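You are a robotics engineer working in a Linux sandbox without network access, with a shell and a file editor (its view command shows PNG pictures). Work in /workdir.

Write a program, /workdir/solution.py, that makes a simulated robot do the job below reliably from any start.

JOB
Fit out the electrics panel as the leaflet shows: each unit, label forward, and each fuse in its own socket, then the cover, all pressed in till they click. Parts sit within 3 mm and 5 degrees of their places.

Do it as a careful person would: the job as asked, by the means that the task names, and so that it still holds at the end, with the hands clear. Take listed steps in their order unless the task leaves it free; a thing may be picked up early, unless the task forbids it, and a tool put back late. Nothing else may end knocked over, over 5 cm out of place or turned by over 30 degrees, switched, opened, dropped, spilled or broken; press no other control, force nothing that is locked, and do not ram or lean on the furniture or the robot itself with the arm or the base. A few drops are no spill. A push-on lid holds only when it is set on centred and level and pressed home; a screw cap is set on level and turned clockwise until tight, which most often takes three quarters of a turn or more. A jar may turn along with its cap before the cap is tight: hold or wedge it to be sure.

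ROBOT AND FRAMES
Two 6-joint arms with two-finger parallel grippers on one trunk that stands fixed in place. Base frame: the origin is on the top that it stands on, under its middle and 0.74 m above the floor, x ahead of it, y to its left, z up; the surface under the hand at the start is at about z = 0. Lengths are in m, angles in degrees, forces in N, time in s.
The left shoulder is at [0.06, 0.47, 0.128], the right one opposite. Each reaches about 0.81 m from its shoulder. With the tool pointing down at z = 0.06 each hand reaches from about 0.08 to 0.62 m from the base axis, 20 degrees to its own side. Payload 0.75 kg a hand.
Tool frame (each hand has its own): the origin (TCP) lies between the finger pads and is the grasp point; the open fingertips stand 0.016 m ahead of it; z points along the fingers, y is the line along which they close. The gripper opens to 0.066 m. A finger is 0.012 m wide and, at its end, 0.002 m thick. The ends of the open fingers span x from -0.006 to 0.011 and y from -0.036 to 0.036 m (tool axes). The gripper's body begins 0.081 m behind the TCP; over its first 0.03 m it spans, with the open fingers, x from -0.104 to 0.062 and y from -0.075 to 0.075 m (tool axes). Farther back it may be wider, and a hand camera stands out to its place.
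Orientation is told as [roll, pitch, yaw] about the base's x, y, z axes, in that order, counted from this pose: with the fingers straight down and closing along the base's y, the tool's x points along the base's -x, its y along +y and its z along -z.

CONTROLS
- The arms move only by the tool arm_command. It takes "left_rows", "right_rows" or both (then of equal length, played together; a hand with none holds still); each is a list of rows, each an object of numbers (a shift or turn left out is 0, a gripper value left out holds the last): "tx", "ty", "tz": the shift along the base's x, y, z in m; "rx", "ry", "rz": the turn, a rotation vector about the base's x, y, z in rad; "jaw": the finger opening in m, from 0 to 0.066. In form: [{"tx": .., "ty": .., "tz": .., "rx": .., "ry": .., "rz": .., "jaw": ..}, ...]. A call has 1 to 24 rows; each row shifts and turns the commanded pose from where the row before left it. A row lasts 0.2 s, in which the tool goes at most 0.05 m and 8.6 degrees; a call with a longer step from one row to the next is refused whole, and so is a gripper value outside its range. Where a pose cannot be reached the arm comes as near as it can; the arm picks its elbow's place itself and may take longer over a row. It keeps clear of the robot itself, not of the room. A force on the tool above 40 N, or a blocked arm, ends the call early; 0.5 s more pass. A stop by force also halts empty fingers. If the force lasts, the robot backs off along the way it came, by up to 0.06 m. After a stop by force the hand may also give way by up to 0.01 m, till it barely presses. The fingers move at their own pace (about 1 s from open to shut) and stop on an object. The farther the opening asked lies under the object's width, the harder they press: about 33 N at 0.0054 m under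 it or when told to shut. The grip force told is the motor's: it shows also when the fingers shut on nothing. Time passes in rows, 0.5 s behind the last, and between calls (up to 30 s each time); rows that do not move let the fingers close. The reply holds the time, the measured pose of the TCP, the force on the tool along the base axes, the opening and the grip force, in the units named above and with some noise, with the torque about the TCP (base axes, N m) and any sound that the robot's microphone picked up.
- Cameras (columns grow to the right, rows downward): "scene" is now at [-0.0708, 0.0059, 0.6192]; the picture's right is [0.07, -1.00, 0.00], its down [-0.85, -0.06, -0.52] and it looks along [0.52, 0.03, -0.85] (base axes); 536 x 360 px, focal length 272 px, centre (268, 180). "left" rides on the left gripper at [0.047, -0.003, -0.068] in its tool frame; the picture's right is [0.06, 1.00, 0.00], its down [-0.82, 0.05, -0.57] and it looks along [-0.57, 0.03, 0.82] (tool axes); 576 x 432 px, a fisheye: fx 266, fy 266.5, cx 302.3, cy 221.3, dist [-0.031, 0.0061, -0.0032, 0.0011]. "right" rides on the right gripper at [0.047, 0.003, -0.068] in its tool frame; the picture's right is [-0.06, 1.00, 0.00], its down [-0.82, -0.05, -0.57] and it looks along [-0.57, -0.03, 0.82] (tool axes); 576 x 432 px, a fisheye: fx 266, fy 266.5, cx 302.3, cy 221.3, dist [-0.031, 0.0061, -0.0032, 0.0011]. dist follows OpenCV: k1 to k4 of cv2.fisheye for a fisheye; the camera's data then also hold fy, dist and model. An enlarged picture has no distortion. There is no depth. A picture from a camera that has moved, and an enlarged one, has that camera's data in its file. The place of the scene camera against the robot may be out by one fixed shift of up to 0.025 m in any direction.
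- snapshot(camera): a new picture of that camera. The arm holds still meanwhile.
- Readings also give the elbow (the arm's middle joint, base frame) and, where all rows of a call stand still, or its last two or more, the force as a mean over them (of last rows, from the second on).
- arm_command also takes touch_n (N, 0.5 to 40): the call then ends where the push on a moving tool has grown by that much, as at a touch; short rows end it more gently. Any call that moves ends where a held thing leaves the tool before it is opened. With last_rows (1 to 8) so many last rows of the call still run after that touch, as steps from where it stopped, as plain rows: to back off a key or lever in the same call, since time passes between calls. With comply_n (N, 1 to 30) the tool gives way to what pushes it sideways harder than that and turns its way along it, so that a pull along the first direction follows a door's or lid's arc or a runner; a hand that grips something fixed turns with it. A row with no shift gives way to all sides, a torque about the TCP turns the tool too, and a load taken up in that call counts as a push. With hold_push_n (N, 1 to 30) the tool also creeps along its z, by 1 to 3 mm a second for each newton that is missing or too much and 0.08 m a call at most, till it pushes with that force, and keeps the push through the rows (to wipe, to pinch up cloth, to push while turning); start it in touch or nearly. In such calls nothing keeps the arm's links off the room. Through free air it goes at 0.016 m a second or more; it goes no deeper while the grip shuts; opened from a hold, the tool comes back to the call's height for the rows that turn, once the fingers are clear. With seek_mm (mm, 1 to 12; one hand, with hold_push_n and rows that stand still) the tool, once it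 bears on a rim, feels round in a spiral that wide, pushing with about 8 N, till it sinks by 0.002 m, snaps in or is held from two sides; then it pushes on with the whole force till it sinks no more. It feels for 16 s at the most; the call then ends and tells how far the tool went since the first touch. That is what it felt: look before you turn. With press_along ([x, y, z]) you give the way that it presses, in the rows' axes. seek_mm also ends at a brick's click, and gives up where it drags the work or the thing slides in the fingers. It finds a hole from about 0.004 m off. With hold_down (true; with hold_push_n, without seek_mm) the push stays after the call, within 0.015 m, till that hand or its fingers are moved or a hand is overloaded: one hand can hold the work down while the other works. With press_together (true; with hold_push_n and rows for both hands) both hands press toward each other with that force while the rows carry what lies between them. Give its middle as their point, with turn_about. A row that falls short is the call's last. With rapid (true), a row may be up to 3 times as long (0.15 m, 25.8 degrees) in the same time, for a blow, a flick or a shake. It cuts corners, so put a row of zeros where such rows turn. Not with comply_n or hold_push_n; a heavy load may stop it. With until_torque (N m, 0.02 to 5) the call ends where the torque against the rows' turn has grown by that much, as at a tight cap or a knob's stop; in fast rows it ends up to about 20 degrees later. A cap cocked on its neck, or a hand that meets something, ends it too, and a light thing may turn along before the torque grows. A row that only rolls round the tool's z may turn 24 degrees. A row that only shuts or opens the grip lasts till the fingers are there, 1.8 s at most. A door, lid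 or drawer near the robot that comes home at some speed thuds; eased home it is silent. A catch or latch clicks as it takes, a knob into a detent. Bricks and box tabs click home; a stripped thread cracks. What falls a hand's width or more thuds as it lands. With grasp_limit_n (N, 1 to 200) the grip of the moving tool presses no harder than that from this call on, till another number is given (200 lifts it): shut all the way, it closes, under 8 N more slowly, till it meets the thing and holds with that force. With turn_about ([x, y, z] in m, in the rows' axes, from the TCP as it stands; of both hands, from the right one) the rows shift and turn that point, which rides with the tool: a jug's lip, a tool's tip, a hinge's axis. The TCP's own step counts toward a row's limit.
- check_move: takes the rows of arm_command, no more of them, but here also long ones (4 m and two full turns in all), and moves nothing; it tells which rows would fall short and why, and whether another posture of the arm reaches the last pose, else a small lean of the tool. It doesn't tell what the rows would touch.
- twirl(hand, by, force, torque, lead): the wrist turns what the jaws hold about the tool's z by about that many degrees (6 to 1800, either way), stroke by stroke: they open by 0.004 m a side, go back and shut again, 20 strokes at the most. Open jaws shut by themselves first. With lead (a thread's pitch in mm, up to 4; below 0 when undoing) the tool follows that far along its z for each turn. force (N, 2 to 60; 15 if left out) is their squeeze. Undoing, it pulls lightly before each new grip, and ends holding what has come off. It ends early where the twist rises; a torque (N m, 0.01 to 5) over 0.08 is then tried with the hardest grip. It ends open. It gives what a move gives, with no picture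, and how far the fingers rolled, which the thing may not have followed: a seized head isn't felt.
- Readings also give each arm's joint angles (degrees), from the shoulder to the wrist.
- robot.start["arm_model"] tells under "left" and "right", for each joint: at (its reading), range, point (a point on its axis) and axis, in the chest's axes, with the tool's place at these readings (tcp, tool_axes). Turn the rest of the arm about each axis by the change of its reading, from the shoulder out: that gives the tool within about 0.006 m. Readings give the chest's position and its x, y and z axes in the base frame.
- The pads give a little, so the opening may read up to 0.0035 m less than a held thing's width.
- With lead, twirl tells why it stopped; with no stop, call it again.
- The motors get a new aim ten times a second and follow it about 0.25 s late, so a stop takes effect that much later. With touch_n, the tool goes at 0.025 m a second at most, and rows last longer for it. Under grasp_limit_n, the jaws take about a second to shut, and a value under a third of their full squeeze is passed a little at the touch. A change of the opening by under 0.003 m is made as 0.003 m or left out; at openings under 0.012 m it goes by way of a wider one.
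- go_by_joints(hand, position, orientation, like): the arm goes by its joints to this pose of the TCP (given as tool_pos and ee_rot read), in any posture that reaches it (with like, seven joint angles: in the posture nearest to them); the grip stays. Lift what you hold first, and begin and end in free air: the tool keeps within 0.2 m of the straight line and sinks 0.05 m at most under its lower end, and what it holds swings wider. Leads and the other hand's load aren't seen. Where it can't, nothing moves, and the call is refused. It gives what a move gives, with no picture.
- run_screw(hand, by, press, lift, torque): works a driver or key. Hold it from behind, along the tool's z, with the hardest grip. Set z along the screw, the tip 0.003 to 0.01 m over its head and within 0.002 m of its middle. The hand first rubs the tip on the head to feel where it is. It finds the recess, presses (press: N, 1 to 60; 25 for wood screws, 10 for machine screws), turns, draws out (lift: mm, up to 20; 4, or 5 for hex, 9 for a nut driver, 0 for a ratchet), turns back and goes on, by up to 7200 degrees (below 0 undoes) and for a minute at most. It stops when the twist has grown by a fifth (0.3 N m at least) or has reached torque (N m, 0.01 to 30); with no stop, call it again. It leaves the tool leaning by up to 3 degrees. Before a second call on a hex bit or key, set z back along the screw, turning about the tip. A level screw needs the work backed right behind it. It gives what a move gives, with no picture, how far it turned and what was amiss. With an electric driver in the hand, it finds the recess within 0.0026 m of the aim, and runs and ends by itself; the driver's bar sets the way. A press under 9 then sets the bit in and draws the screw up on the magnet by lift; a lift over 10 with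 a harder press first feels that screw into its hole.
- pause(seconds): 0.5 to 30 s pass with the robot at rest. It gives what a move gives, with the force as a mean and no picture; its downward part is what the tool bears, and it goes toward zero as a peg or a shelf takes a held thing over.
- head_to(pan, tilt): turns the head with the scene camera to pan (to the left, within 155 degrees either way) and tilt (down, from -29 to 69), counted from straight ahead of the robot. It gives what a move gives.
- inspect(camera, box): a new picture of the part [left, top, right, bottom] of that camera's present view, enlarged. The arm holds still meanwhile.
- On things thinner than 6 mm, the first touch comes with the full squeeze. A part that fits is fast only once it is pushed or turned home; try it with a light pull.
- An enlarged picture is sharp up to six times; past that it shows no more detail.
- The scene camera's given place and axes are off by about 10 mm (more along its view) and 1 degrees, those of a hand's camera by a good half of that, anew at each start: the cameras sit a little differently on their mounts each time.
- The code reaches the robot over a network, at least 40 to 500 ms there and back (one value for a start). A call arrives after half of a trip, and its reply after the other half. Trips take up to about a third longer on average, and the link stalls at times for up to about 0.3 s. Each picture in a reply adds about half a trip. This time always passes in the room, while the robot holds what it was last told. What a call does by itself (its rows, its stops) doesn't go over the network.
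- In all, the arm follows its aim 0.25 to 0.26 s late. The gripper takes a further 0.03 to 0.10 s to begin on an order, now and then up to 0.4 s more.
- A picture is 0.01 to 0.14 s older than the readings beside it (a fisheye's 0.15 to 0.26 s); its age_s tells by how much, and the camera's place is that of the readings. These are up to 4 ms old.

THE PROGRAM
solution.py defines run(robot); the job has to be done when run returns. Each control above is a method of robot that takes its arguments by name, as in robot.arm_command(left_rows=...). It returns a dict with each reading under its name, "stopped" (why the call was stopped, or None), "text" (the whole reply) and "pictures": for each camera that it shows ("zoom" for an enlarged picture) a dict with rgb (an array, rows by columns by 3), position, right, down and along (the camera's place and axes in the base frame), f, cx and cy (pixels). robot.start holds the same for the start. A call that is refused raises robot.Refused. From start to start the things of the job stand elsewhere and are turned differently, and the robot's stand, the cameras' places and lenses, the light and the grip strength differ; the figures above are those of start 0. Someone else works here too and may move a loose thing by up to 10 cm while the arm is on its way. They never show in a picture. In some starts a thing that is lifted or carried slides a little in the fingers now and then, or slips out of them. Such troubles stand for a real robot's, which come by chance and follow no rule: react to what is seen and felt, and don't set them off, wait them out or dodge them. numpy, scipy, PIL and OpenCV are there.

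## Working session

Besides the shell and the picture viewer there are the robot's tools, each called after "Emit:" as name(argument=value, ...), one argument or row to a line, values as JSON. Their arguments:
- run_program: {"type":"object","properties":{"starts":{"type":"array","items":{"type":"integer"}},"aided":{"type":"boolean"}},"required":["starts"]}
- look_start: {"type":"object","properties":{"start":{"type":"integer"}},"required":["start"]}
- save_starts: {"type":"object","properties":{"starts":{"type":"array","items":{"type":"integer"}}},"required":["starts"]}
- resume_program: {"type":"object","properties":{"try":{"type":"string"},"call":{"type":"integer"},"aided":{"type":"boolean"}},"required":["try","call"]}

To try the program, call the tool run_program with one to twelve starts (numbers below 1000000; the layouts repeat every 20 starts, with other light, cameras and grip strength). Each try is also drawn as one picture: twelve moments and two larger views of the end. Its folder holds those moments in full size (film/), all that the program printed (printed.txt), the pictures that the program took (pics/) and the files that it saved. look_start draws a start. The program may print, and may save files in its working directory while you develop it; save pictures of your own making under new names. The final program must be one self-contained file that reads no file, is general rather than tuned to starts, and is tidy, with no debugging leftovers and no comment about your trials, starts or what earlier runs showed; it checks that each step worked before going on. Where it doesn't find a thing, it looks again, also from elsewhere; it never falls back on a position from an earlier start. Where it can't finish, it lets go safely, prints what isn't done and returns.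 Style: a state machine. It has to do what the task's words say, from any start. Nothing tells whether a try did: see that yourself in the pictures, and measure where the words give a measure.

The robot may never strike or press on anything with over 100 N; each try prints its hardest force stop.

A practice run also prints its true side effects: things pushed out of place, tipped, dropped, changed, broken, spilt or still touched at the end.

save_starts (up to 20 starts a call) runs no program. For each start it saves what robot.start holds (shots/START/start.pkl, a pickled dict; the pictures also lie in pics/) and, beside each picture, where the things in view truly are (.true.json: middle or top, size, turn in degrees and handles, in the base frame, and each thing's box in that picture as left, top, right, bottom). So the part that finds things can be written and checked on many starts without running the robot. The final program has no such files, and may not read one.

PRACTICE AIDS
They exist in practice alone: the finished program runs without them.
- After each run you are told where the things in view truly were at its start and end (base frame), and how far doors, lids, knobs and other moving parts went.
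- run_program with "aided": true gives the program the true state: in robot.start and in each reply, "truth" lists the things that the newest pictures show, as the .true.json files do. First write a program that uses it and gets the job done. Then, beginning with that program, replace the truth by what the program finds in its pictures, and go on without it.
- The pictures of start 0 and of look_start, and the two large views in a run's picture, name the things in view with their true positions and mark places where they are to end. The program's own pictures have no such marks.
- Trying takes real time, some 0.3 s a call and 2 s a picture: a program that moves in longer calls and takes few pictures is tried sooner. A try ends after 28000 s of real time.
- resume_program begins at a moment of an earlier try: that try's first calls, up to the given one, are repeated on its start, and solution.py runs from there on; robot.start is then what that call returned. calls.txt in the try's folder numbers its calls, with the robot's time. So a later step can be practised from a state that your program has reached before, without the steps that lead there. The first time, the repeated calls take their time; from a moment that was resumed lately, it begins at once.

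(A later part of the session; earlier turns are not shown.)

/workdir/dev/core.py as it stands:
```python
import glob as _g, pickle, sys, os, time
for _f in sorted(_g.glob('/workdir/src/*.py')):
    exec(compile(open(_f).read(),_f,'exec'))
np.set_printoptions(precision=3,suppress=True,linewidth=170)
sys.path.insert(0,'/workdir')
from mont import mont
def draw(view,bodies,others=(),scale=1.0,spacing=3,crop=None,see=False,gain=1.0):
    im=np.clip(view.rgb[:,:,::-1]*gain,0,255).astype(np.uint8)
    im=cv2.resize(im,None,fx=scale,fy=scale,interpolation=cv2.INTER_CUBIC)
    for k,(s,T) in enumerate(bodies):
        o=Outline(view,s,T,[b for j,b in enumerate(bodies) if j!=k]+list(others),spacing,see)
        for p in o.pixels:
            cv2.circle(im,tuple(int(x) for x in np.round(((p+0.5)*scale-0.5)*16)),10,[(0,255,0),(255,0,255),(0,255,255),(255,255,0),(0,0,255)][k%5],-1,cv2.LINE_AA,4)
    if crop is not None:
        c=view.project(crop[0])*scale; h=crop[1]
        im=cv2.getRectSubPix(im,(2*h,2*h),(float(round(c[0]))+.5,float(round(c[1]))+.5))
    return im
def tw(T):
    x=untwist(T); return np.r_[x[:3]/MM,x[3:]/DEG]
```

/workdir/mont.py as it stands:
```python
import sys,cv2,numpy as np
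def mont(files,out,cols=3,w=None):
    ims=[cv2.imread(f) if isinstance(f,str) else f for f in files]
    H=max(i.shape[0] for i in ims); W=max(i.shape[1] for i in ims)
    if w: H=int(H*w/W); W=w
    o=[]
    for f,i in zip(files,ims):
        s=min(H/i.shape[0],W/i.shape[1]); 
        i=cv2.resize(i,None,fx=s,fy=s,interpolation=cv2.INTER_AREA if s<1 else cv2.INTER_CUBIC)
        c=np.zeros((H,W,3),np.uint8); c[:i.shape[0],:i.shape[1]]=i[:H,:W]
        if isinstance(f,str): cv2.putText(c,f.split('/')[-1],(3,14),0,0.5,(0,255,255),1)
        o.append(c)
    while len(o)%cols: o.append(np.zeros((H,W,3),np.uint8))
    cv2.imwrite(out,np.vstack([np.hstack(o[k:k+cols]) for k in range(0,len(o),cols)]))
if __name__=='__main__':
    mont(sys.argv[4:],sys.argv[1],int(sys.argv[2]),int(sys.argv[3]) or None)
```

View /workdir/tmp/m.png

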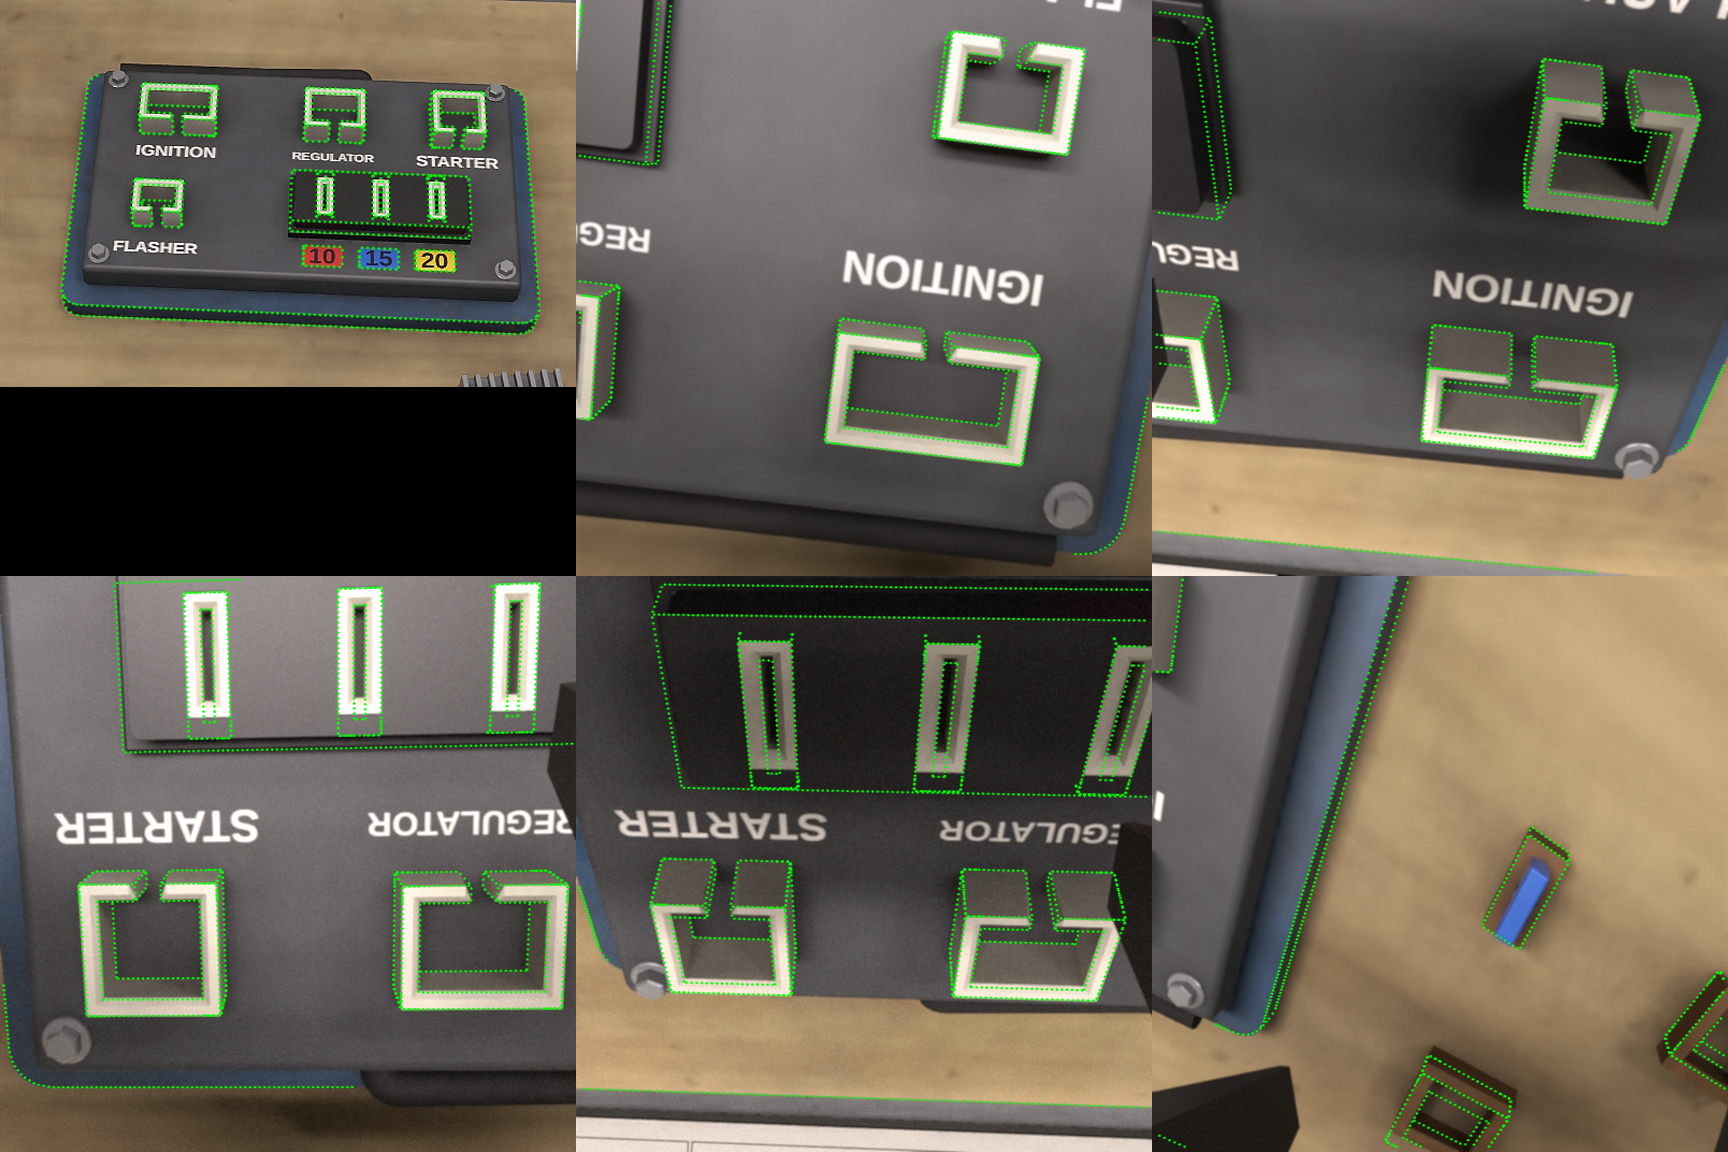

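Emit:
run_program(
  starts=[0,1,3,4,5,7,10,13],
  aided=true,
)

```text
start 0: the program ran to its end; ended at 80 s after 61 calls; force stops 0; side effects: none; picture: runs/006_start0/film.png
truly, at the start (base frame, m): ignition unit middle [0.422, -0.261, 0.026], turned 123.0 degrees; voltage regulator middle [0.215, -0.098, 0.026], turned 97.0 degrees; starter relay middle [0.207, 0.067, 0.028], turned -159.0 degrees; flasher relay middle [0.282, -0.262, 0.029], turned 155.0 degrees; red fuse middle [0.264, -0.16, 0.029], turned -90.0 degrees; blue fuse middle [0.329, 0.165, 0.029], turned -90.0 degrees; yellow fuse middle [0.264, -0.205, 0.029], turned -90.0 degrees; fuse cover middle [0.241, 0.252, 0.026], turned -76.0 degrees; electrics panel middle [0.345, 0.0, 0.034], turned -90.0 degrees; electrics board middle [0.344, 0.0, 0.014], turned -90.0 degrees; electrics leaflet middle [0.611, -0.107, 0.133], turned -90.0 degrees
truly, at the end (base frame, m): ignition unit middle [0.422, -0.261, 0.026], turned 123.0 degrees; voltage regulator middle [0.215, -0.098, 0.026], turned 97.0 degrees; starter relay middle [0.207, 0.067, 0.028], turned -159.0 degrees; flasher relay middle [0.282, -0.262, 0.029], turned 155.0 degrees; red fuse middle [0.264, -0.16, 0.029], turned -90.0 degrees; blue fuse middle [0.329, 0.165, 0.029], turned -90.0 degrees; yellow fuse middle [0.264, -0.205, 0.029], turned -90.0 degrees; fuse cover middle [0.241, 0.252, 0.026], turned -76.0 degrees; electrics panel middle [0.345, 0.0, 0.034], turned -90.0 degrees; electrics board middle [0.344, 0.0, 0.014], turned -90.0 degrees
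9.5]
  13.3 l go [0.3  0.33 0.22] -> [300.5 331.3 224.3] [-0.5, 0.7, 0.1] F[3.2, -3.1, 1.1] w0.045  q[29.4, -15.1, 0.0, 106.8, 0.8, 88.7, 29.5]
  16.8 l go [0.3  0.33 0.22] -> [300.1 331.1 224.3] [-0.4, 0.6, 0.2] F[3.3, -0.8, 1.6] w0.028  q[29.6, -15.2, 0.0, 106.9, 0.6, 88.6, 29.7]
  20.2 l go [0.3  0.33 0.22] -> [299.9 331.1 224.5] [-0.6, 0.7, 0.2] F[0.0, -1.3, -1.8] w0.012  q[29.5, -15.2, 0.0, 106.9, 0.9, 88.6, 29.6]
  23.7 l go [0.3  0.33 0.22] -> [299.9 331.2 224.6] [-0.5, 0.5, 0.2] F[3.8, -1.3, 1.7] w0.0  q[29.6, -15.3, 0.0, 106.9, 0.7, 88.6, 29.7]
  27.5 l go [0.3  0.33 0.22] -> [300.  330.9 224.9] [-0.5, 0.5, 0.2] F[0.9, -0.3, -0.4] w0.0656  q[29.6, -15.3, 0.0, 107.0, 0.7, 88.6, 29.7]
  29.4 r go [ 0.3  -0.33  0.22] -> [ 298.7 -330.4  214.7] [-0.4, 0.7, -0.1] F[2.1, 1.4, -0.6] w0.066  q[30.3, -15.0, 0.0, 108.6, 0.0, 87.2, 30.3]
  32.8 r go [ 0.3  -0.33  0.22] -> [ 298.8 -330.1  214.8] [-0.3, 0.5, -0.1] F[3.5, 2.5, 1.4] w0.045  q[30.3, -15.1, 0.0, 108.7, 0.0, 87.1, 30.3]
  36.4 r go [ 0.3  -0.33  0.22] -> [ 298.5 -330.3  215.1] [-0.3, 0.5, -0.1] F[-0.2, -0.6, -2.1] w0.028  q[30.3, -15.1, 0.0, 108.6, 0.0, 87.1, 30.3]
  39.9 r go [ 0.3  -0.33  0.22] -> [ 298.4 -330.3  215.4] [-0.3, 0.5, -0.1] F[0.7, -0.4, -1.0] w0.012  q[30.3, -15.2, 0.0, 108.6, 0.0, 87.2, 30.4]
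  43.5 r go [ 0.3  -0.33  0.22] -> [ 298.4 -330.3  215.6] [-0.3, 0.5, 0.0] F[0.7, 0.9, -0.6] w0.0  q[30.4, -15.2, 0.0, 108.6, 0.0, 87.2, 30.4]
  47.4 r go [ 0.3  -0.33  0.22] -> [ 298.3 -330.2  215.9] [-0.3, 0.4, 0.0] F[1.3, -0.1, -1.0] w0.0655  q[30.4, -15.2, 0.0, 108.5, 0.0, 87.2, 30.4]
  50.7 r go [ 0.15 -0.05  0.2 ] -> [150.1 -54.  197.5] [-1.4, -55.3, 1.6] F[1.7, -7.7, -1.5] w0.0655  q[100.1, 15.3, 0.0, 92.3, -54.0, 88.1, 109.1]
  55.7 r go [ 0.15 -0.05  0.2 ] -> [149.3 -53.  198.1] [-0.7, -55.5, 1.0] F[0.7, -4.1, 1.0] w0.0  q[100.2, 15.4, 0.0, 92.1, -54.2, 88.1, 109.5]
  61.8 r go [ 0.15 -0.05  0.2 ] -> [148.1 -52.4 197.1] [-54.6, 0.7, 90.6] F[1.1, -2.7, -0.2] w0.0  q[100.1, 15.5, 0.0, 91.7, -53.4, 88.0, 18.7]
  66.3 r go [ 0.15 -0.05  0.2 ] -> [148.6 -51.9 197.5] [-51.1, -23.5, 72.4] F[0.3, 0.8, 1.0] w0.04  q[100.1, 15.5, 0.0, 91.7, -53.7, 88.0, 48.8]
  71.9 r go [ 0.15 -0.05  0.2 ] -> [147.4 -52.7 197.5] [-46.2, 32.0, 116.7] F[0.6, -5.5, -1.1] w0.04  q[100.1, 15.5, 0.0, 91.2, -52.8, 88.4, -21.4]
  77.3 r go [ 0.15 -0.05  0.2 ] -> [148.6 -52.3 199.2] [1.4, 54.0, -179.2] F[1.5, -7.0, -1.4] w0.04  q[99.9, 15.8, 0.0, 90.5, -52.7, 88.9, -71.6]
wall 79.88837623596191
Thu Dec 24 15:54:41 2026

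start 1: the program ran to its end; ended at 33 s after 37 calls; force stops 0; side effects: none; picture: runs/006_start1/film.png
truly, at the start (base frame, m): ignition unit middle [0.269, -0.163, 0.026], turned 40.0 degrees; voltage regulator middle [0.271, 0.228, 0.026], turned -6.0 degrees; starter relay middle [0.325, 0.268, 0.028], turned 20.0 degrees; flasher relay middle [0.135, -0.121, 0.029], turned -76.0 degrees; red fuse middle [0.164, -0.16, 0.029], turned -90.0 degrees; blue fuse middle [0.229, 0.165, 0.029], turned -90.0 degrees; yellow fuse middle [0.164, -0.205, 0.029], turned -90.0 degrees; fuse cover middle [0.133, -0.028, 0.026], turned 92.0 degrees; electrics panel middle [0.245, 0.0, 0.034], turned -90.0 degrees; electrics board middle [0.244, 0.0, 0.014], turned -90.0 degrees; electrics leaflet middle [0.514, -0.059, 0.133], turned -91.0 degrees
truly, at the end (base frame, m): ignition unit middle [0.269, -0.163, 0.026], turned 40.0 degrees; voltage regulator middle [0.271, 0.228, 0.026], turned -6.0 degrees; starter relay middle [0.325, 0.268, 0.028], turned 20.0 degrees; flasher relay middle [0.135, -0.121, 0.029], turned -76.0 degrees; red fuse middle [0.164, -0.16, 0.029], turned -90.0 degrees; blue fuse middle [0.229, 0.165, 0.029], turned -90.0 degrees; yellow fuse middle [0.164, -0.205, 0.029], turned -90.0 degrees; fuse cover middle [0.133, -0.028, 0.026], turned 92.0 degrees; electrics leaflet middle [0.514, -0.059, 0.133], turned -91.0 degrees; electrics panel middle [0.245, 0.0, 0.034], turned -90.0 degrees; electrics board middle [0.244, 0.0, 0.014], turned -90.0 degrees
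Thu Dec 24 15:53:22 2026
   2.4 l go [0.3  0.33 0.22] -> [299.7 329.2 223.3] [0.0, 0.5, 0.2] F[5.0, -4.1, 3.4] w0.066  q[30.2, -15.0, 0.0, 106.9, 0.3, 88.6, 30.4]
   4.3 r go [ 0.3  -0.33  0.22] -> [ 298.7 -330.5  218.2] [-0.2, 0.8, 0.0] F[4.6, 4.0, 3.2] w0.066  q[30.1, -15.0, 0.0, 107.9, 0.2, 88.0, 30.1]
   7.6 l go [0.3  0.33 0.22] -> [299.2 329.7 222.9] [0.0, 0.5, 0.2] F[3.2, -2.8, 2.0] w0.066  q[30.2, -15.1, 0.0, 107.1, 0.3, 88.5, 30.4]
  10.1 l go [0.3  0.33 0.22] -> [299.1 329.8 223.1] [-0.1, 0.4, -0.2] F[4.2, -3.6, 1.8] w0.045  q[30.2, -15.3, 0.0, 107.2, 0.3, 88.4, 29.9]
  12.4 l go [0.3  0.33 0.22] -> [299.  330.1 223.1] [-0.3, 0.5, -0.2] F[2.7, -3.0, 0.7] w0.028  q[30.0, -15.3, 0.0, 107.3, 0.5, 88.4, 29.7]
  14.8 l go [0.3  0.33 0.22] -> [299.  330.3 223.3] [-0.4, 0.3, -0.2] F[4.5, -2.9, 1.5] w0.012  q[29.9, -15.4, 0.0, 107.3, 0.5, 88.2, 29.7]
  17.1 l go [0.3  0.33 0.22] -> [298.9 330.3 223.4] [-0.6, 0.4, -0.1] F[2.0, -1.6, -1.1] w0.0  q[29.8, -15.5, 0.0, 107.4, 0.7, 88.3, 29.6]
  19.8 l go [0.3  0.33 0.22] -> [298.6 330.4 223.9] [-0.5, 0.5, -0.1] F[1.4, -0.6, -1.2] w0.066  q[29.8, -15.5, 0.0, 107.3, 0.7, 88.3, 29.6]
  21.4 r go [ 0.3  -0.33  0.22] -> [ 297.8 -331.6  217.9] [-0.2, 0.7, -0.1] F[2.2, 0.8, 0.3] w0.066  q[30.0, -15.3, 0.0, 108.3, 0.2, 87.8, 30.1]
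  23.8 r go [ 0.3  -0.33  0.22] -> [ 298.  -331.4  217.9] [-0.1, 0.6, -0.1] F[3.5, 2.7, 1.9] w0.045  q[30.0, -15.4, 0.0, 108.3, 0.3, 87.6, 30.1]
  26.1 r go [ 0.3  -0.33  0.22] -> [ 297.9 -331.5  218.1] [-0.1, 0.6, -0.1] F[0.5, 1.5, -1.1] w0.028  q[30.0, -15.4, 0.0, 108.3, 0.3, 87.7, 30.1]
  28.4 r go [ 0.3  -0.33  0.22] -> [ 298.  -331.3  218.5] [0.0, 0.6, -0.1] F[-0.5, -0.1, -2.0] w0.012  q[30.0, -15.4, 0.0, 108.2, 0.3, 87.7, 30.1]
  30.8 r go [ 0.3  -0.33  0.22] -> [ 298.  -331.4  218.7] [0.0, 0.5, -0.1] F[1.6, 0.4, -0.4] w0.0  q[30.0, -15.4, 0.0, 108.2, 0.3, 87.7, 30.1]
  33.3 r go [ 0.3  -0.33  0.22] -> [ 298.  -331.5  218.8] [0.0, 0.5, -0.2] F[0.2, 0.8, -0.3] w0.066  q[30.0, -15.5, 0.0, 108.2, 0.3, 87.8, 30.1]
wall 43.11823272705078
Thu Dec 24 15:54:06 2026

start 3: the program ran to its end; ended at 32 s after 37 calls; force stops 0; side effects: none; picture: runs/006_start3/film.png
truly, at the start (base frame, m): ignition unit middle [0.304, -0.298, 0.026], turned -119.0 degrees; voltage regulator middle [0.424, 0.124, 0.026], turned -180.0 degrees; starter relay middle [0.419, 0.045, 0.028], turned -125.0 degrees; flasher relay middle [0.451, -0.124, 0.015], turned 1.0 degrees; red fuse middle [0.214, -0.16, 0.029], turned -90.0 degrees; blue fuse middle [0.279, 0.165, 0.029], turned -90.0 degrees; yellow fuse middle [0.214, -0.205, 0.029], turned -90.0 degrees; fuse cover middle [0.376, 0.292, 0.026], turned -87.0 degrees; electrics panel middle [0.295, 0.0, 0.034], turned -90.0 degrees; electrics board middle [0.294, 0.0, 0.014], turned -90.0 degrees; electrics leaflet middle [0.564, 0.0, 0.133], turned -90.0 degrees
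truly, at the end (base frame, m): ignition unit middle [0.304, -0.298, 0.026], turned -119.0 degrees; voltage regulator middle [0.424, 0.124, 0.026], turned -180.0 degrees; starter relay middle [0.419, 0.045, 0.028], turned -125.0 degrees; flasher relay middle [0.451, -0.124, 0.015], turned 1.0 degrees; red fuse middle [0.214, -0.16, 0.029], turned -90.0 degrees; blue fuse middle [0.279, 0.165, 0.029], turned -90.0 degrees; yellow fuse middle [0.214, -0.205, 0.029], turned -90.0 degrees; fuse cover middle [0.376, 0.292, 0.026], turned -87.0 degrees; electrics panel middle [0.295, 0.0, 0.034], turned -90.0 degrees; electrics board middle [0.294, 0.0, 0.014], turned -90.0 degrees; electrics leaflet middle [0.564, 0.0, 0.133], turned -90.0 degrees
Thu Dec 24 15:53:55 2026
   2.6 l go [0.3  0.33 0.22] -> [303.5 331.6 222.4] [-0.3, 0.7, 0.2] F[4.2, -3.5, 2.3] w0.0659  q[29.2, -14.6, 0.0, 106.7, 0.7, 88.4, 29.3]
   4.0 r go [ 0.3  -0.33  0.22] -> [ 299.7 -330.9  225. ] [0.2, -0.8, -0.1] F[0.9, 0.0, 3.6] w0.0659  q[30.3, -16.0, 0.0, 107.6, -0.2, 87.7, 30.4]
   7.3 l go [0.3  0.33 0.22] -> [303.1 332.1 222.2] [-0.3, 0.8, 0.3] F[3.9, -2.4, 1.5] w0.0659  q[29.1, -14.7, 0.0, 106.9, 0.7, 88.3, 29.3]
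   9.9 l go [0.3  0.33 0.22] -> [303.3 332.1 221.9] [-0.4, 0.7, 0.3] F[5.3, -3.9, 2.0] w0.045  q[29.1, -14.8, 0.0, 107.0, 0.7, 88.2, 29.3]
  12.1 l go [0.3  0.33 0.22] -> [303.  332.1 221.9] [-0.5, 0.7, -0.1] F[3.3, -1.9, 1.2] w0.0279  q[29.1, -14.8, 0.0, 107.0, 0.8, 88.2, 28.9]
  14.2 l go [0.3  0.33 0.22] -> [302.9 332.2 222. ] [-0.5, 0.7, 0.0] F[4.1, -3.4, 2.3] w0.012  q[29.0, -14.9, 0.0, 107.1, 0.8, 88.1, 28.9]
  16.4 l go [0.3  0.33 0.22] -> [302.7 332.2 222. ] [-0.6, 0.7, 0.0] F[4.4, -2.1, 1.8] w0.0  q[29.0, -14.9, 0.0, 107.1, 0.9, 88.1, 28.9]
  18.8 l go [0.3  0.33 0.22] -> [302.4 332.1 222.1] [-0.5, 0.6, 0.0] F[5.2, -1.8, 0.7] w0.0659  q[29.1, -15.0, 0.0, 107.2, 0.8, 88.1, 29.0]
  20.4 r go [ 0.3  -0.33  0.22] -> [ 298.9 -330.8  222.2] [0.0, -0.5, 0.0] F[-1.4, -1.2, 0.7] w0.0659  q[30.4, -15.8, 0.0, 107.9, -0.2, 87.5, 30.4]
  22.8 r go [ 0.3  -0.33  0.22] -> [ 299.1 -330.6  222. ] [0.1, -0.5, 0.0] F[-0.8, -0.7, 1.2] w0.045  q[30.4, -15.8, 0.0, 108.0, -0.2, 87.5, 30.4]
  25.0 r go [ 0.3  -0.33  0.22] -> [ 298.9 -330.5  221.3] [0.0, -0.3, 0.0] F[0.9, 0.8, 1.5] w0.0279  q[30.4, -15.7, 0.0, 108.0, -0.1, 87.6, 30.4]
  27.2 r go [ 0.3  -0.33  0.22] -> [ 298.9 -330.5  221.2] [0.0, -0.2, 0.0] F[-1.0, -0.7, -0.1] w0.012  q[30.4, -15.7, 0.0, 108.0, -0.1, 87.5, 30.4]
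  29.4 r go [ 0.3  -0.33  0.22] -> [ 299.  -330.4  221.2] [0.0, -0.2, 0.0] F[-1.4, -1.0, 0.4] w0.0  q[30.4, -15.7, 0.0, 108.0, -0.1, 87.5, 30.4]
  31.8 r go [ 0.3  -0.33  0.22] -> [ 299.  -330.3  221.1] [0.0, -0.2, 0.0] F[-1.4, -0.3, -0.1] w0.0659  q[30.4, -15.6, 0.0, 108.0, -0.1, 87.5, 30.4]
wall 36.25645065307617
Thu Dec 24 15:54:31 2026

start 4: the program ran to its end; ended at 43 s after 37 calls; force stops 0; side effects: none; picture: runs/006_start4/film.png
truly, at the start (base frame, m): ignition unit middle [0.274, -0.224, 0.042], turned 123.0 degrees; voltage regulator middle [0.417, 0.062, 0.026], turned -163.0 degrees; starter relay middle [0.282, 0.329, 0.014], turned 145.0 degrees; flasher relay middle [0.186, -0.055, 0.029], turned 171.0 degrees; red fuse middle [0.214, -0.16, 0.029], turned -90.0 degrees; blue fuse middle [0.279, 0.165, 0.029], turned -90.0 degrees; yellow fuse middle [0.214, -0.205, 0.029], turned -90.0 degrees; fuse cover middle [0.156, 0.197, 0.026], turned -107.0 degrees; electrics panel middle [0.295, 0.0, 0.034], turned -90.0 degrees; electrics board middle [0.294, 0.0, 0.014], turned -90.0 degrees; electrics leaflet middle [0.577, 0.027, 0.133], turned -90.0 degrees
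truly, at the end (base frame, m): ignition unit middle [0.274, -0.224, 0.042], turned 123.0 degrees; voltage regulator middle [0.417, 0.062, 0.026], turned -163.0 degrees; starter relay middle [0.282, 0.329, 0.014], turned 145.0 degrees; flasher relay middle [0.186, -0.055, 0.029], turned 171.0 degrees; red fuse middle [0.214, -0.16, 0.029], turned -90.0 degrees; blue fuse middle [0.279, 0.165, 0.029], turned -90.0 degrees; yellow fuse middle [0.214, -0.205, 0.029], turned -90.0 degrees; fuse cover middle [0.156, 0.197, 0.026], turned -107.0 degrees; electrics panel middle [0.295, 0.0, 0.034], turned -90.0 degrees; electrics board middle [0.294, 0.0, 0.014], turned -90.0 degrees; electrics leaflet middle [0.577, 0.027, 0.133], turned -90.0 degrees
Thu Dec 24 15:53:57 2026
   2.5 l go [0.3  0.33 0.22] -> [301.3 329.4 224.9] [-0.3, 0.5, 0.0] F[5.1, -4.0, 2.2] w0.0659  q[29.9, -14.9, 0.0, 106.6, 0.5, 88.6, 29.8]
   4.3 r go [ 0.3  -0.33  0.22] -> [ 299.3 -329.1  219.2] [-0.4, 0.7, -0.1] F[5.1, 4.1, 2.4] w0.0659  q[30.4, -14.8, 0.0, 107.5, 0.0, 88.2, 30.5]
   8.5 l go [0.3  0.33 0.22] -> [300.7 330.  224.4] [-0.3, 0.6, 0.1] F[3.5, -3.3, 0.8] w0.0659  q[29.8, -15.0, 0.0, 106.8, 0.6, 88.6, 29.8]
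  12.1 l go [0.3  0.33 0.22] -> [300.4 330.2 224.3] [-0.4, 0.5, 0.1] F[4.8, -3.1, 2.7] w0.045  q[29.8, -15.2, 0.0, 106.9, 0.6, 88.5, 29.8]
  15.2 l go [0.3  0.33 0.22] -> [300.3 330.3 224.2] [-0.5, 0.3, 0.1] F[4.9, -3.0, 2.8] w0.028  q[29.7, -15.3, 0.0, 107.1, 0.6, 88.3, 29.8]
  18.2 l go [0.3  0.33 0.22] -> [299.5 330.7 224.1] [-0.5, 0.4, 0.1] F[0.9, -1.0, -1.0] w0.012  q[29.7, -15.4, 0.0, 107.1, 0.6, 88.4, 29.8]
  21.4 l go [0.3  0.33 0.22] -> [299.1 330.9 224.6] [-0.4, 0.5, 0.1] F[1.1, 0.5, -1.5] w0.0  q[29.7, -15.4, 0.0, 107.1, 0.6, 88.6, 29.8]
  24.7 l go [0.3  0.33 0.22] -> [299.2 330.8 225.1] [-0.5, 0.4, 0.1] F[0.4, 0.8, -0.8] w0.0659  q[29.7, -15.4, 0.0, 107.0, 0.6, 88.6, 29.8]
  26.6 r go [ 0.3  -0.33  0.22] -> [ 298.6 -330.3  219.6] [-0.2, 0.5, -0.2] F[2.8, 1.4, 1.5] w0.0659  q[30.3, -15.2, 0.0, 107.8, 0.1, 88.0, 30.5]
  29.9 r go [ 0.3  -0.33  0.22] -> [ 299.1 -329.6  219.5] [-0.1, 0.3, -0.2] F[4.9, 2.2, 2.9] w0.045  q[30.3, -15.2, 0.0, 107.9, 0.1, 87.7, 30.5]
  33.1 r go [ 0.3  -0.33  0.22] -> [ 298.8 -329.9  219.6] [-0.1, 0.3, -0.3] F[0.7, 1.2, -1.2] w0.028  q[30.3, -15.3, 0.0, 107.9, 0.1, 87.7, 30.5]
  36.3 r go [ 0.3  -0.33  0.22] -> [ 298.6 -329.9  219.8] [-0.1, 0.3, -0.1] F[1.9, 0.6, -1.0] w0.012  q[30.3, -15.3, 0.0, 107.9, 0.1, 87.7, 30.4]
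  39.4 r go [ 0.3  -0.33  0.22] -> [ 298.7 -330.   220. ] [-0.1, 0.3, -0.1] F[1.7, 0.5, -0.5] w0.0  q[30.4, -15.4, 0.0, 107.9, 0.1, 87.8, 30.4]
  42.8 r go [ 0.3  -0.33  0.22] -> [ 298.7 -330.   220.3] [-0.1, 0.2, -0.1] F[1.0, 0.0, -0.9] w0.0659  q[30.4, -15.4, 0.0, 107.9, 0.1, 87.8, 30.4]
wall 42.05708956718445
Thu Dec 24 15:54:39 2026

start 5: the program ran to its end; ended at 33 s after 37 calls; force stops 0; side effects: none; picture: runs/006_start5/film.png
truly, at the start (base frame, m): ignition unit middle [0.153, -0.186, 0.026], turned 128.0 degrees; voltage regulator middle [0.257, 0.227, 0.04], turned -170.0 degrees; starter relay middle [0.342, 0.257, 0.028], turned 160.0 degrees; flasher relay middle [0.413, -0.209, 0.029], turned -38.0 degrees; red fuse middle [0.214, -0.16, 0.029], turned -90.0 degrees; blue fuse middle [0.279, 0.165, 0.029], turned -90.0 degrees; yellow fuse middle [0.214, -0.205, 0.029], turned -90.0 degrees; fuse cover middle [0.14, -0.049, 0.022], turned -106.0 degrees; electrics panel middle [0.295, 0.0, 0.034], turned -90.0 degrees; electrics board middle [0.294, 0.0, 0.014], turned -90.0 degrees; electrics leaflet middle [0.574, -0.051, 0.133], turned -91.0 degrees
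truly, at the end (base frame, m): ignition unit middle [0.153, -0.186, 0.026], turned 128.0 degrees; voltage regulator middle [0.257, 0.227, 0.04], turned -170.0 degrees; starter relay middle [0.342, 0.257, 0.028], turned 160.0 degrees; flasher relay middle [0.413, -0.209, 0.029], turned -38.0 degrees; red fuse middle [0.214, -0.16, 0.029], turned -90.0 degrees; blue fuse middle [0.279, 0.165, 0.029], turned -90.0 degrees; yellow fuse middle [0.214, -0.205, 0.029], turned -90.0 degrees; fuse cover middle [0.14, -0.049, 0.022], turned -106.0 degrees; electrics panel middle [0.295, 0.0, 0.034], turned -90.0 degrees; electrics board middle [0.294, 0.0, 0.014], turned -90.0 degrees; electrics leaflet middle [0.574, -0.051, 0.133], turned -91.0 degrees
Thu Dec 24 15:53:57 2026
   2.4 l go [0.3  0.33 0.22] -> [299.1 329.3 224.3] [-0.2, 0.5, -0.2] F[4.0, -3.3, 2.5] w0.0659  q[30.2, -15.2, 0.0, 106.9, 0.4, 88.7, 29.9]
   4.1 r go [ 0.3  -0.33  0.22] -> [ 300.  -329.5  219.5] [-0.2, 0.6, -0.2] F[5.0, 3.0, 3.9] w0.0659  q[30.3, -14.9, 0.0, 107.6, 0.1, 88.0, 30.4]
   7.5 l go [0.3  0.33 0.22] -> [298.6 329.7 224.1] [-0.2, 0.6, -0.2] F[3.6, -2.5, 0.6] w0.0659  q[30.1, -15.3, 0.0, 107.1, 0.5, 88.7, 29.9]
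   9.8 l go [0.3  0.33 0.22] -> [298.1 330.1 224.1] [-0.2, 0.5, -0.2] F[4.0, -2.7, 3.1] w0.045  q[30.1, -15.5, 0.0, 107.2, 0.5, 88.6, 29.9]
  12.1 l go [0.3  0.33 0.22] -> [298.3 330.  224. ] [-0.3, 0.3, -0.2] F[3.5, -2.8, 1.0] w0.0281  q[30.1, -15.5, 0.0, 107.3, 0.5, 88.4, 29.9]
  14.5 l go [0.3  0.33 0.22] -> [298.2 330.  224.2] [-0.6, 0.5, -0.1] F[1.8, -1.4, -1.2] w0.0119  q[29.9, -15.6, 0.0, 107.3, 0.7, 88.4, 29.8]
  16.8 l go [0.3  0.33 0.22] -> [298.2 330.4 224.2] [-0.4, 0.3, -0.2] F[4.3, -1.5, 0.5] w0.0  q[30.0, -15.6, 0.0, 107.3, 0.5, 88.4, 29.8]
  19.4 l go [0.3  0.33 0.22] -> [297.7 330.2 224.6] [-0.5, 0.5, -0.1] F[-0.2, 0.6, -2.0] w0.0659  q[29.9, -15.6, 0.0, 107.3, 0.7, 88.6, 29.8]
  21.0 r go [ 0.3  -0.33  0.22] -> [ 298.9 -330.3  218.9] [-0.2, 0.5, -0.2] F[2.3, 1.5, 0.0] w0.0659  q[30.2, -15.2, 0.0, 107.9, 0.1, 87.8, 30.4]
  23.4 r go [ 0.3  -0.33  0.22] -> [ 298.9 -330.3  219. ] [-0.3, 0.4, -0.2] F[1.7, 0.4, 0.4] w0.045  q[30.3, -15.2, 0.0, 107.9, 0.0, 87.8, 30.5]
  25.7 r go [ 0.3  -0.33  0.22] -> [ 298.8 -330.3  219. ] [-0.1, 0.5, -0.3] F[1.5, 1.6, 0.0] w0.0281  q[30.2, -15.2, 0.0, 108.0, 0.2, 87.8, 30.4]
  28.1 r go [ 0.3  -0.33  0.22] -> [ 298.9 -330.2  218.9] [-0.1, 0.4, -0.1] F[3.8, 1.5, 0.7] w0.0119  q[30.3, -15.3, 0.0, 108.0, 0.1, 87.7, 30.3]
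  30.5 r go [ 0.3  -0.33  0.22] -> [ 298.6 -330.3  219.1] [-0.2, 0.4, -0.1] F[0.1, 0.3, -1.5] w0.0  q[30.3, -15.3, 0.0, 108.0, 0.1, 87.8, 30.3]
  33.0 r go [ 0.3  -0.33  0.22] -> [ 298.6 -330.3  219.4] [-0.2, 0.4, 0.0] F[1.8, 0.6, -1.0] w0.0655  q[30.3, -15.3, 0.0, 108.0, 0.1, 87.8, 30.3]
wall 36.43797039985657
Thu Dec 24 15:54:33 2026

start 7: the program ran to its end; ended at 33 s after 37 calls; force stops 0; side effects: none; picture: runs/006_start7/film.png
truly, at the start (base frame, m): ignition unit middle [0.436, -0.005, 0.026], turned -88.0 degrees; voltage regulator middle [0.144, -0.013, 0.022], turned 156.0 degrees; starter relay middle [0.377, 0.224, 0.028], turned 64.0 degrees; flasher relay middle [0.416, -0.135, 0.029], turned -171.0 degrees; red fuse middle [0.214, -0.16, 0.029], turned -90.0 degrees; blue fuse middle [0.279, 0.165, 0.029], turned -90.0 degrees; yellow fuse middle [0.214, -0.205, 0.029], turned -90.0 degrees; fuse cover middle [0.396, 0.275, 0.026], turned -180.0 degrees; electrics panel middle [0.295, 0.0, 0.034], turned -90.0 degrees; electrics board middle [0.294, 0.0, 0.014], turned -90.0 degrees; electrics leaflet middle [0.564, 0.0, 0.133], turned -90.0 degrees
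truly, at the end (base frame, m): ignition unit middle [0.436, -0.005, 0.026], turned -88.0 degrees; voltage regulator middle [0.144, -0.013, 0.022], turned 156.0 degrees; starter relay middle [0.377, 0.224, 0.028], turned 64.0 degrees; flasher relay middle [0.416, -0.135, 0.029], turned -171.0 degrees; red fuse middle [0.214, -0.16, 0.029], turned -90.0 degrees; blue fuse middle [0.279, 0.165, 0.029], turned -90.0 degrees; yellow fuse middle [0.214, -0.205, 0.029], turned -90.0 degrees; fuse cover middle [0.396, 0.275, 0.026], turned -180.0 degrees; electrics panel middle [0.295, 0.0, 0.034], turned -90.0 degrees; electrics board middle [0.294, 0.0, 0.014], turned -90.0 degrees; electrics leaflet middle [0.564, 0.0, 0.133], turned -90.0 degrees
Thu Dec 24 15:53:20 2026
   2.2 l go [0.3  0.33 0.22] -> [300.8 329.  222.2] [0.0, 0.4, 0.2] F[5.3, -4.0, 2.8] w0.066  q[30.2, -14.9, 0.0, 107.0, 0.2, 88.2, 30.3]
   4.0 r go [ 0.3  -0.33  0.22] -> [ 300.9 -329.   220.1] [-0.2, 0.6, 0.0] F[4.6, 2.3, 3.8] w0.066  q[30.2, -14.7, 0.0, 107.3, 0.2, 88.0, 30.2]
   7.3 l go [0.3  0.33 0.22] -> [300.4 329.5 222. ] [0.0, 0.4, 0.2] F[4.8, -2.2, 2.5] w0.066  q[30.1, -15.0, 0.0, 107.2, 0.2, 88.2, 30.3]
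   9.8 l go [0.3  0.33 0.22] -> [300.5 330.  222. ] [-0.2, 0.5, -0.2] F[2.7, -2.6, 0.0] w0.045  q[29.9, -15.1, 0.0, 107.3, 0.5, 88.2, 29.6]
  12.2 l go [0.3  0.33 0.22] -> [300.6 329.9 221.9] [-0.3, 0.4, -0.2] F[5.1, -3.6, 2.0] w0.0281  q[29.9, -15.1, 0.0, 107.3, 0.5, 88.0, 29.6]
  14.5 l go [0.3  0.33 0.22] -> [300.2 330.2 222. ] [-0.3, 0.4, -0.2] F[3.5, -2.5, 1.9] w0.012  q[29.9, -15.2, 0.0, 107.3, 0.5, 88.1, 29.6]
  16.7 l go [0.3  0.33 0.22] -> [300.5 330.  222. ] [-0.4, 0.3, -0.2] F[4.2, -2.1, 1.7] w0.0  q[29.9, -15.2, 0.0, 107.4, 0.5, 87.9, 29.6]
  19.3 l go [0.3  0.33 0.22] -> [299.7 330.5 222.5] [-0.3, 0.4, -0.2] F[0.9, 0.0, -2.9] w0.0656  q[29.9, -15.2, 0.0, 107.4, 0.5, 88.2, 29.6]
  20.9 r go [ 0.3  -0.33  0.22] -> [ 299.8 -330.1  219.5] [-0.1, 0.5, -0.1] F[2.1, 2.2, 0.1] w0.066  q[30.1, -15.0, 0.0, 107.7, 0.2, 87.9, 30.2]
  23.2 r go [ 0.3  -0.33  0.22] -> [ 299.4 -329.9  219.9] [0.1, 0.6, -0.1] F[0.5, 1.7, 0.2] w0.045  q[30.0, -15.1, 0.0, 107.7, 0.4, 87.9, 30.1]
  25.7 r go [ 0.3  -0.33  0.22] -> [ 299.9 -330.7  220.1] [0.0, 0.5, -0.1] F[2.9, 1.5, 1.1] w0.0281  q[30.0, -15.1, 0.0, 107.7, 0.2, 87.9, 30.1]
  28.0 r go [ 0.3  -0.33  0.22] -> [ 299.8 -330.5  220.2] [0.2, 0.6, -0.1] F[0.9, 0.7, -1.1] w0.012  q[29.9, -15.1, 0.0, 107.7, 0.4, 87.9, 30.0]
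  30.4 r go [ 0.3  -0.33  0.22] -> [ 300.  -330.5  220.2] [0.1, 0.4, -0.1] F[3.3, 2.8, 1.3] w0.0  q[30.0, -15.2, 0.0, 107.7, 0.3, 87.8, 30.0]
  32.8 r go [ 0.3  -0.33  0.22] -> [ 299.8 -330.3  220.3] [0.2, 0.4, -0.1] F[1.0, 0.4, -0.9] w0.0656  q[29.9, -15.2, 0.0, 107.7, 0.5, 87.8, 30.0]
wall 43.22443246841431
Thu Dec 24 15:54:03 2026

start 10: the program ran to its end; ended at 34 s after 37 calls; force stops 0; side effects: none; picture: runs/006_start10/film.png
truly, at the start (base frame, m): ignition unit middle [0.138, -0.026, 0.022], turned -62.0 degrees; voltage regulator middle [0.416, 0.257, 0.026], turned 94.0 degrees; starter relay middle [0.294, 0.287, 0.028], turned 89.0 degrees; flasher relay middle [0.395, -0.116, 0.029], turned -85.0 degrees; red fuse middle [0.214, -0.16, 0.029], turned -90.0 degrees; blue fuse middle [0.279, 0.165, 0.029], turned -90.0 degrees; yellow fuse middle [0.214, -0.205, 0.029], turned -90.0 degrees; fuse cover middle [0.145, 0.189, 0.024], turned 51.0 degrees; electrics panel middle [0.295, 0.0, 0.034], turned -90.0 degrees; electrics board middle [0.294, 0.0, 0.014], turned -90.0 degrees; electrics leaflet middle [0.572, -0.017, 0.133], turned -87.0 degrees
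truly, at the end (base frame, m): ignition unit middle [0.138, -0.026, 0.022], turned -62.0 degrees; voltage regulator middle [0.416, 0.257, 0.026], turned 94.0 degrees; starter relay middle [0.294, 0.287, 0.028], turned 89.0 degrees; flasher relay middle [0.395, -0.116, 0.029], turned -85.0 degrees; red fuse middle [0.214, -0.16, 0.029], turned -90.0 degrees; blue fuse middle [0.279, 0.165, 0.029], turned -90.0 degrees; yellow fuse middle [0.214, -0.205, 0.029], turned -90.0 degrees; fuse cover middle [0.145, 0.189, 0.024], turned 51.0 degrees; electrics panel middle [0.295, 0.0, 0.034], turned -90.0 degrees; electrics board middle [0.294, 0.0, 0.014], turned -90.0 degrees; electrics leaflet middle [0.572, -0.017, 0.133], turned -87.0 degrees
Thu Dec 24 15:53:21 2026
   2.4 l go [0.3  0.33 0.22] -> [299.3 330.6 220.4] [0.0, 0.9, 0.1] F[4.3, -3.9, 3.0] w0.0661  q[29.9, -14.9, 0.0, 107.4, 0.5, 88.3, 29.9]
   4.5 r go [ 0.3  -0.33  0.22] -> [ 299.7 -329.3  219. ] [-0.3, 0.7, -0.1] F[4.5, 3.1, 3.6] w0.0661  q[30.4, -14.7, 0.0, 107.5, 0.1, 88.0, 30.4]
   7.9 l go [0.3  0.33 0.22] -> [298.9 331.  220.3] [0.0, 0.9, 0.2] F[4.0, -2.8, 1.2] w0.0661  q[29.8, -15.1, 0.0, 107.6, 0.5, 88.3, 29.9]
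  10.4 l go [0.3  0.33 0.22] -> [298.8 331.  220.4] [-0.1, 0.9, 0.2] F[2.4, -1.4, 0.0] w0.0449  q[29.8, -15.1, 0.0, 107.6, 0.5, 88.2, 29.9]
  12.8 l go [0.3  0.33 0.22] -> [299.  330.8 220.5] [-0.2, 0.8, 0.2] F[3.5, -2.2, 1.1] w0.0281  q[29.8, -15.2, 0.0, 107.6, 0.6, 88.1, 29.9]
  15.2 l go [0.3  0.33 0.22] -> [299.6 331.1 220.3] [-0.3, 0.7, 0.2] F[3.7, -2.5, 1.1] w0.0119  q[29.6, -15.2, 0.0, 107.7, 0.6, 88.0, 29.8]
  17.6 l go [0.3  0.33 0.22] -> [299.7 330.9 220.1] [-0.4, 0.6, 0.2] F[4.9, -2.4, 2.0] w0.0  q[29.6, -15.3, 0.0, 107.8, 0.6, 87.8, 29.8]
  20.6 l go [0.3  0.33 0.22] -> [299.8 330.9 220.1] [-0.6, 0.6, 0.3] F[2.7, -0.8, 2.4] w0.0661  q[29.5, -15.3, 0.0, 107.8, 0.8, 87.7, 29.7]
  22.3 r go [ 0.3  -0.33  0.22] -> [ 298.9 -330.2  218.8] [-0.2, 0.6, -0.2] F[2.3, 1.0, -0.1] w0.0661  q[30.2, -15.1, 0.0, 107.9, 0.2, 87.8, 30.4]
  24.6 r go [ 0.3  -0.33  0.22] -> [ 299.  -330.1  218.8] [-0.1, 0.5, -0.2] F[4.3, 2.1, 1.7] w0.0449  q[30.2, -15.2, 0.0, 108.0, 0.2, 87.7, 30.4]
  27.0 r go [ 0.3  -0.33  0.22] -> [ 298.5 -329.6  218.8] [0.1, 0.6, -0.2] F[2.3, 2.1, -0.2] w0.0281  q[30.2, -15.2, 0.0, 108.0, 0.4, 87.7, 30.3]
  29.4 r go [ 0.3  -0.33  0.22] -> [ 298.7 -329.5  218.8] [0.1, 0.5, -0.2] F[3.7, 2.2, 0.9] w0.0119  q[30.2, -15.2, 0.0, 108.0, 0.4, 87.6, 30.3]
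  31.8 r go [ 0.3  -0.33  0.22] -> [ 298.8 -329.9  218.9] [0.3, 0.5, -0.2] F[2.2, 2.4, 0.2] w0.0  q[30.0, -15.3, 0.0, 108.1, 0.6, 87.6, 30.1]
  34.3 r go [ 0.3  -0.33  0.22] -> [ 298.7 -330.7  219.1] [0.1, 0.5, -0.2] F[1.7, 0.3, -0.9] w0.0655  q[30.0, -15.3, 0.0, 108.0, 0.4, 87.7, 30.1]
wall 43.52181696891785
Thu Dec 24 15:54:04 2026

start 13: the program ran to its end; ended at 50 s after 37 calls; force stops 0; side effects: none; picture: runs/006_start13/film.png
truly, at the start (base frame, m): ignition unit middle [0.417, -0.025, 0.026], turned 124.0 degrees; voltage regulator middle [0.351, 0.311, 0.023], turned -171.0 degrees; starter relay middle [0.118, -0.009, 0.014], turned 173.0 degrees; flasher relay middle [0.397, -0.285, 0.029], turned 75.0 degrees; red fuse middle [0.214, -0.16, 0.029], turned -90.0 degrees; blue fuse middle [0.279, 0.165, 0.029], turned -90.0 degrees; yellow fuse middle [0.214, -0.205, 0.029], turned -90.0 degrees; fuse cover middle [0.268, 0.316, 0.023], turned 59.0 degrees; electrics panel middle [0.295, 0.0, 0.034], turned -90.0 degrees; electrics board middle [0.294, 0.0, 0.014], turned -90.0 degrees; electrics leaflet middle [0.571, 0.011, 0.133], turned -88.0 degrees
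truly, at the end (base frame, m): ignition unit middle [0.417, -0.025, 0.026], turned 124.0 degrees; voltage regulator middle [0.351, 0.311, 0.023], turned -171.0 degrees; starter relay middle [0.118, -0.009, 0.014], turned 173.0 degrees; flasher relay middle [0.397, -0.285, 0.029], turned 75.0 degrees; red fuse middle [0.214, -0.16, 0.029], turned -90.0 degrees; blue fuse middle [0.279, 0.165, 0.029], turned -90.0 degrees; yellow fuse middle [0.214, -0.205, 0.029], turned -90.0 degrees; fuse cover middle [0.268, 0.316, 0.023], turned 59.0 degrees; electrics panel middle [0.295, 0.0, 0.034], turned -90.0 degrees; electrics board middle [0.294, 0.0, 0.014], turned -90.0 degrees; electrics leaflet middle [0.571, 0.011, 0.133], turned -88.0 degrees
Thu Dec 24 15:53:56 2026
   3.1 l go [0.3  0.33 0.22] -> [300.3 330.9 225.9] [-0.3, 0.9, 0.0] F[4.5, -3.7, 2.8] w0.066  q[29.5, -15.0, 0.0, 106.4, 0.8, 89.2, 29.4]
   5.1 r go [ 0.3  -0.33  0.22] -> [ 300.2 -329.1  217.2] [-0.5, 0.8, 0.2] F[4.7, 3.9, 2.9] w0.066  q[30.4, -14.5, 0.0, 107.7, 0.0, 87.9, 30.1]
  10.3 l go [0.3  0.33 0.22] -> [299.9 331.6 225.6] [-0.4, 0.8, 0.0] F[4.7, -2.3, 1.5] w0.066  q[29.4, -15.2, 0.0, 106.7, 0.8, 89.1, 29.3]
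  14.2 l go [0.3  0.33 0.22] -> [299.8 331.7 225.4] [-0.5, 0.8, 0.0] F[4.5, -2.6, 1.6] w0.0451  q[29.4, -15.3, 0.0, 106.8, 0.8, 88.9, 29.3]
  17.9 l go [0.3  0.33 0.22] -> [299.7 331.7 225.2] [-0.6, 0.7, 0.0] F[5.2, -3.3, 2.8] w0.0281  q[29.4, -15.4, 0.0, 106.9, 0.8, 88.8, 29.3]
  21.5 l go [0.3  0.33 0.22] -> [299.6 332.  225.2] [-0.6, 0.6, 0.0] F[1.7, -2.2, 1.1] w0.012  q[29.4, -15.4, 0.0, 107.0, 0.8, 88.8, 29.3]
  25.2 l go [0.3  0.33 0.22] -> [299.2 331.6 225.4] [-0.8, 0.7, -0.1] F[1.9, -1.4, -0.2] w0.0  q[29.3, -15.5, 0.0, 107.0, 1.0, 88.8, 29.2]
  29.0 l go [0.3  0.33 0.22] -> [299.2 332.  226. ] [-0.6, 0.6, -0.1] F[-0.5, 0.0, -2.0] w0.0655  q[29.4, -15.5, 0.0, 106.9, 0.8, 88.9, 29.2]
  31.0 r go [ 0.3  -0.33  0.22] -> [ 298.9 -330.3  217.7] [-0.3, 0.6, 0.1] F[2.1, 1.8, 0.5] w0.066  q[30.3, -15.0, 0.0, 108.1, 0.1, 87.7, 30.1]
  35.0 r go [ 0.3  -0.33  0.22] -> [ 299.7 -329.7  217.7] [-0.1, 0.3, 0.1] F[2.8, 2.1, 0.0] w0.0451  q[30.3, -15.1, 0.0, 108.1, 0.1, 87.4, 30.1]
  38.7 r go [ 0.3  -0.33  0.22] -> [ 299.3 -329.8  217.7] [-0.2, 0.4, 0.2] F[2.0, 0.2, 0.0] w0.0281  q[30.3, -15.1, 0.0, 108.2, 0.1, 87.4, 30.1]
  42.3 r go [ 0.3  -0.33  0.22] -> [ 299.2 -330.1  217.8] [-0.2, 0.4, 0.2] F[2.0, 0.9, -0.7] w0.012  q[30.3, -15.2, 0.0, 108.2, 0.1, 87.5, 30.1]
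  46.0 r go [ 0.3  -0.33  0.22] -> [ 299.1 -330.   218.1] [-0.2, 0.3, 0.2] F[1.2, 0.9, -0.8] w0.0  q[30.3, -15.2, 0.0, 108.1, 0.1, 87.5, 30.1]
  49.9 r go [ 0.3  -0.33  0.22] -> [ 298.9 -329.9  218.3] [-0.1, 0.3, 0.2] F[1.4, 0.0, -0.8] w0.066  q[30.4, -15.2, 0.0, 108.1, 0.0, 87.5, 30.1]
wall 47.521950244903564
Thu Dec 24 15:54:43 2026
```

```bash
cd /workdir; for d in runs/006*; do echo $d $(head -1 $d/printed.txt) $(tail -2 $d/printed.txt); done; cat > dev/t3.py <<'EOF'
import sys; sys.path.insert(0,'/workdir/dev')
from core import *
L=pickle.load(open('runs/006_start0/log.pkl','rb'))
g=lambda e:(255*(e['pic']['rgb'][:,:,::-1]/255.)**0.6).astype(np.uint8)
mont([g(e) for e in L if e['tag'] in('finger',)]+[g(e) for e in L if e['tag'] in('hand',)],'tmp/m.png',3)
EOF
python3 dev/t3.py
```

```text
runs/006_start0 Thu Dec 24 15:53:21 2026 wall 79.88837623596191 Thu Dec 24 15:54:41 2026
runs/006_start1 Thu Dec 24 15:53:22 2026 wall 43.11823272705078 Thu Dec 24 15:54:06 2026
runs/006_start10 Thu Dec 24 15:53:21 2026 wall 43.52181696891785 Thu Dec 24 15:54:04 2026
runs/006_start13 Thu Dec 24 15:53:56 2026 wall 47.521950244903564 Thu Dec 24 15:54:43 2026
runs/006_start3 Thu Dec 24 15:53:55 2026 wall 36.25645065307617 Thu Dec 24 15:54:31 2026
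runs/006_start4 Thu Dec 24 15:53:57 2026 wall 42.05708956718445 Thu Dec 24 15:54:39 2026
runs/006_start5 Thu Dec 24 15:53:57 2026 wall 36.43797039985657 Thu Dec 24 15:54:33 2026
runs/006_start7 Thu Dec 24 15:53:20 2026 wall 43.22443246841431 Thu Dec 24 15:54:03 2026
```

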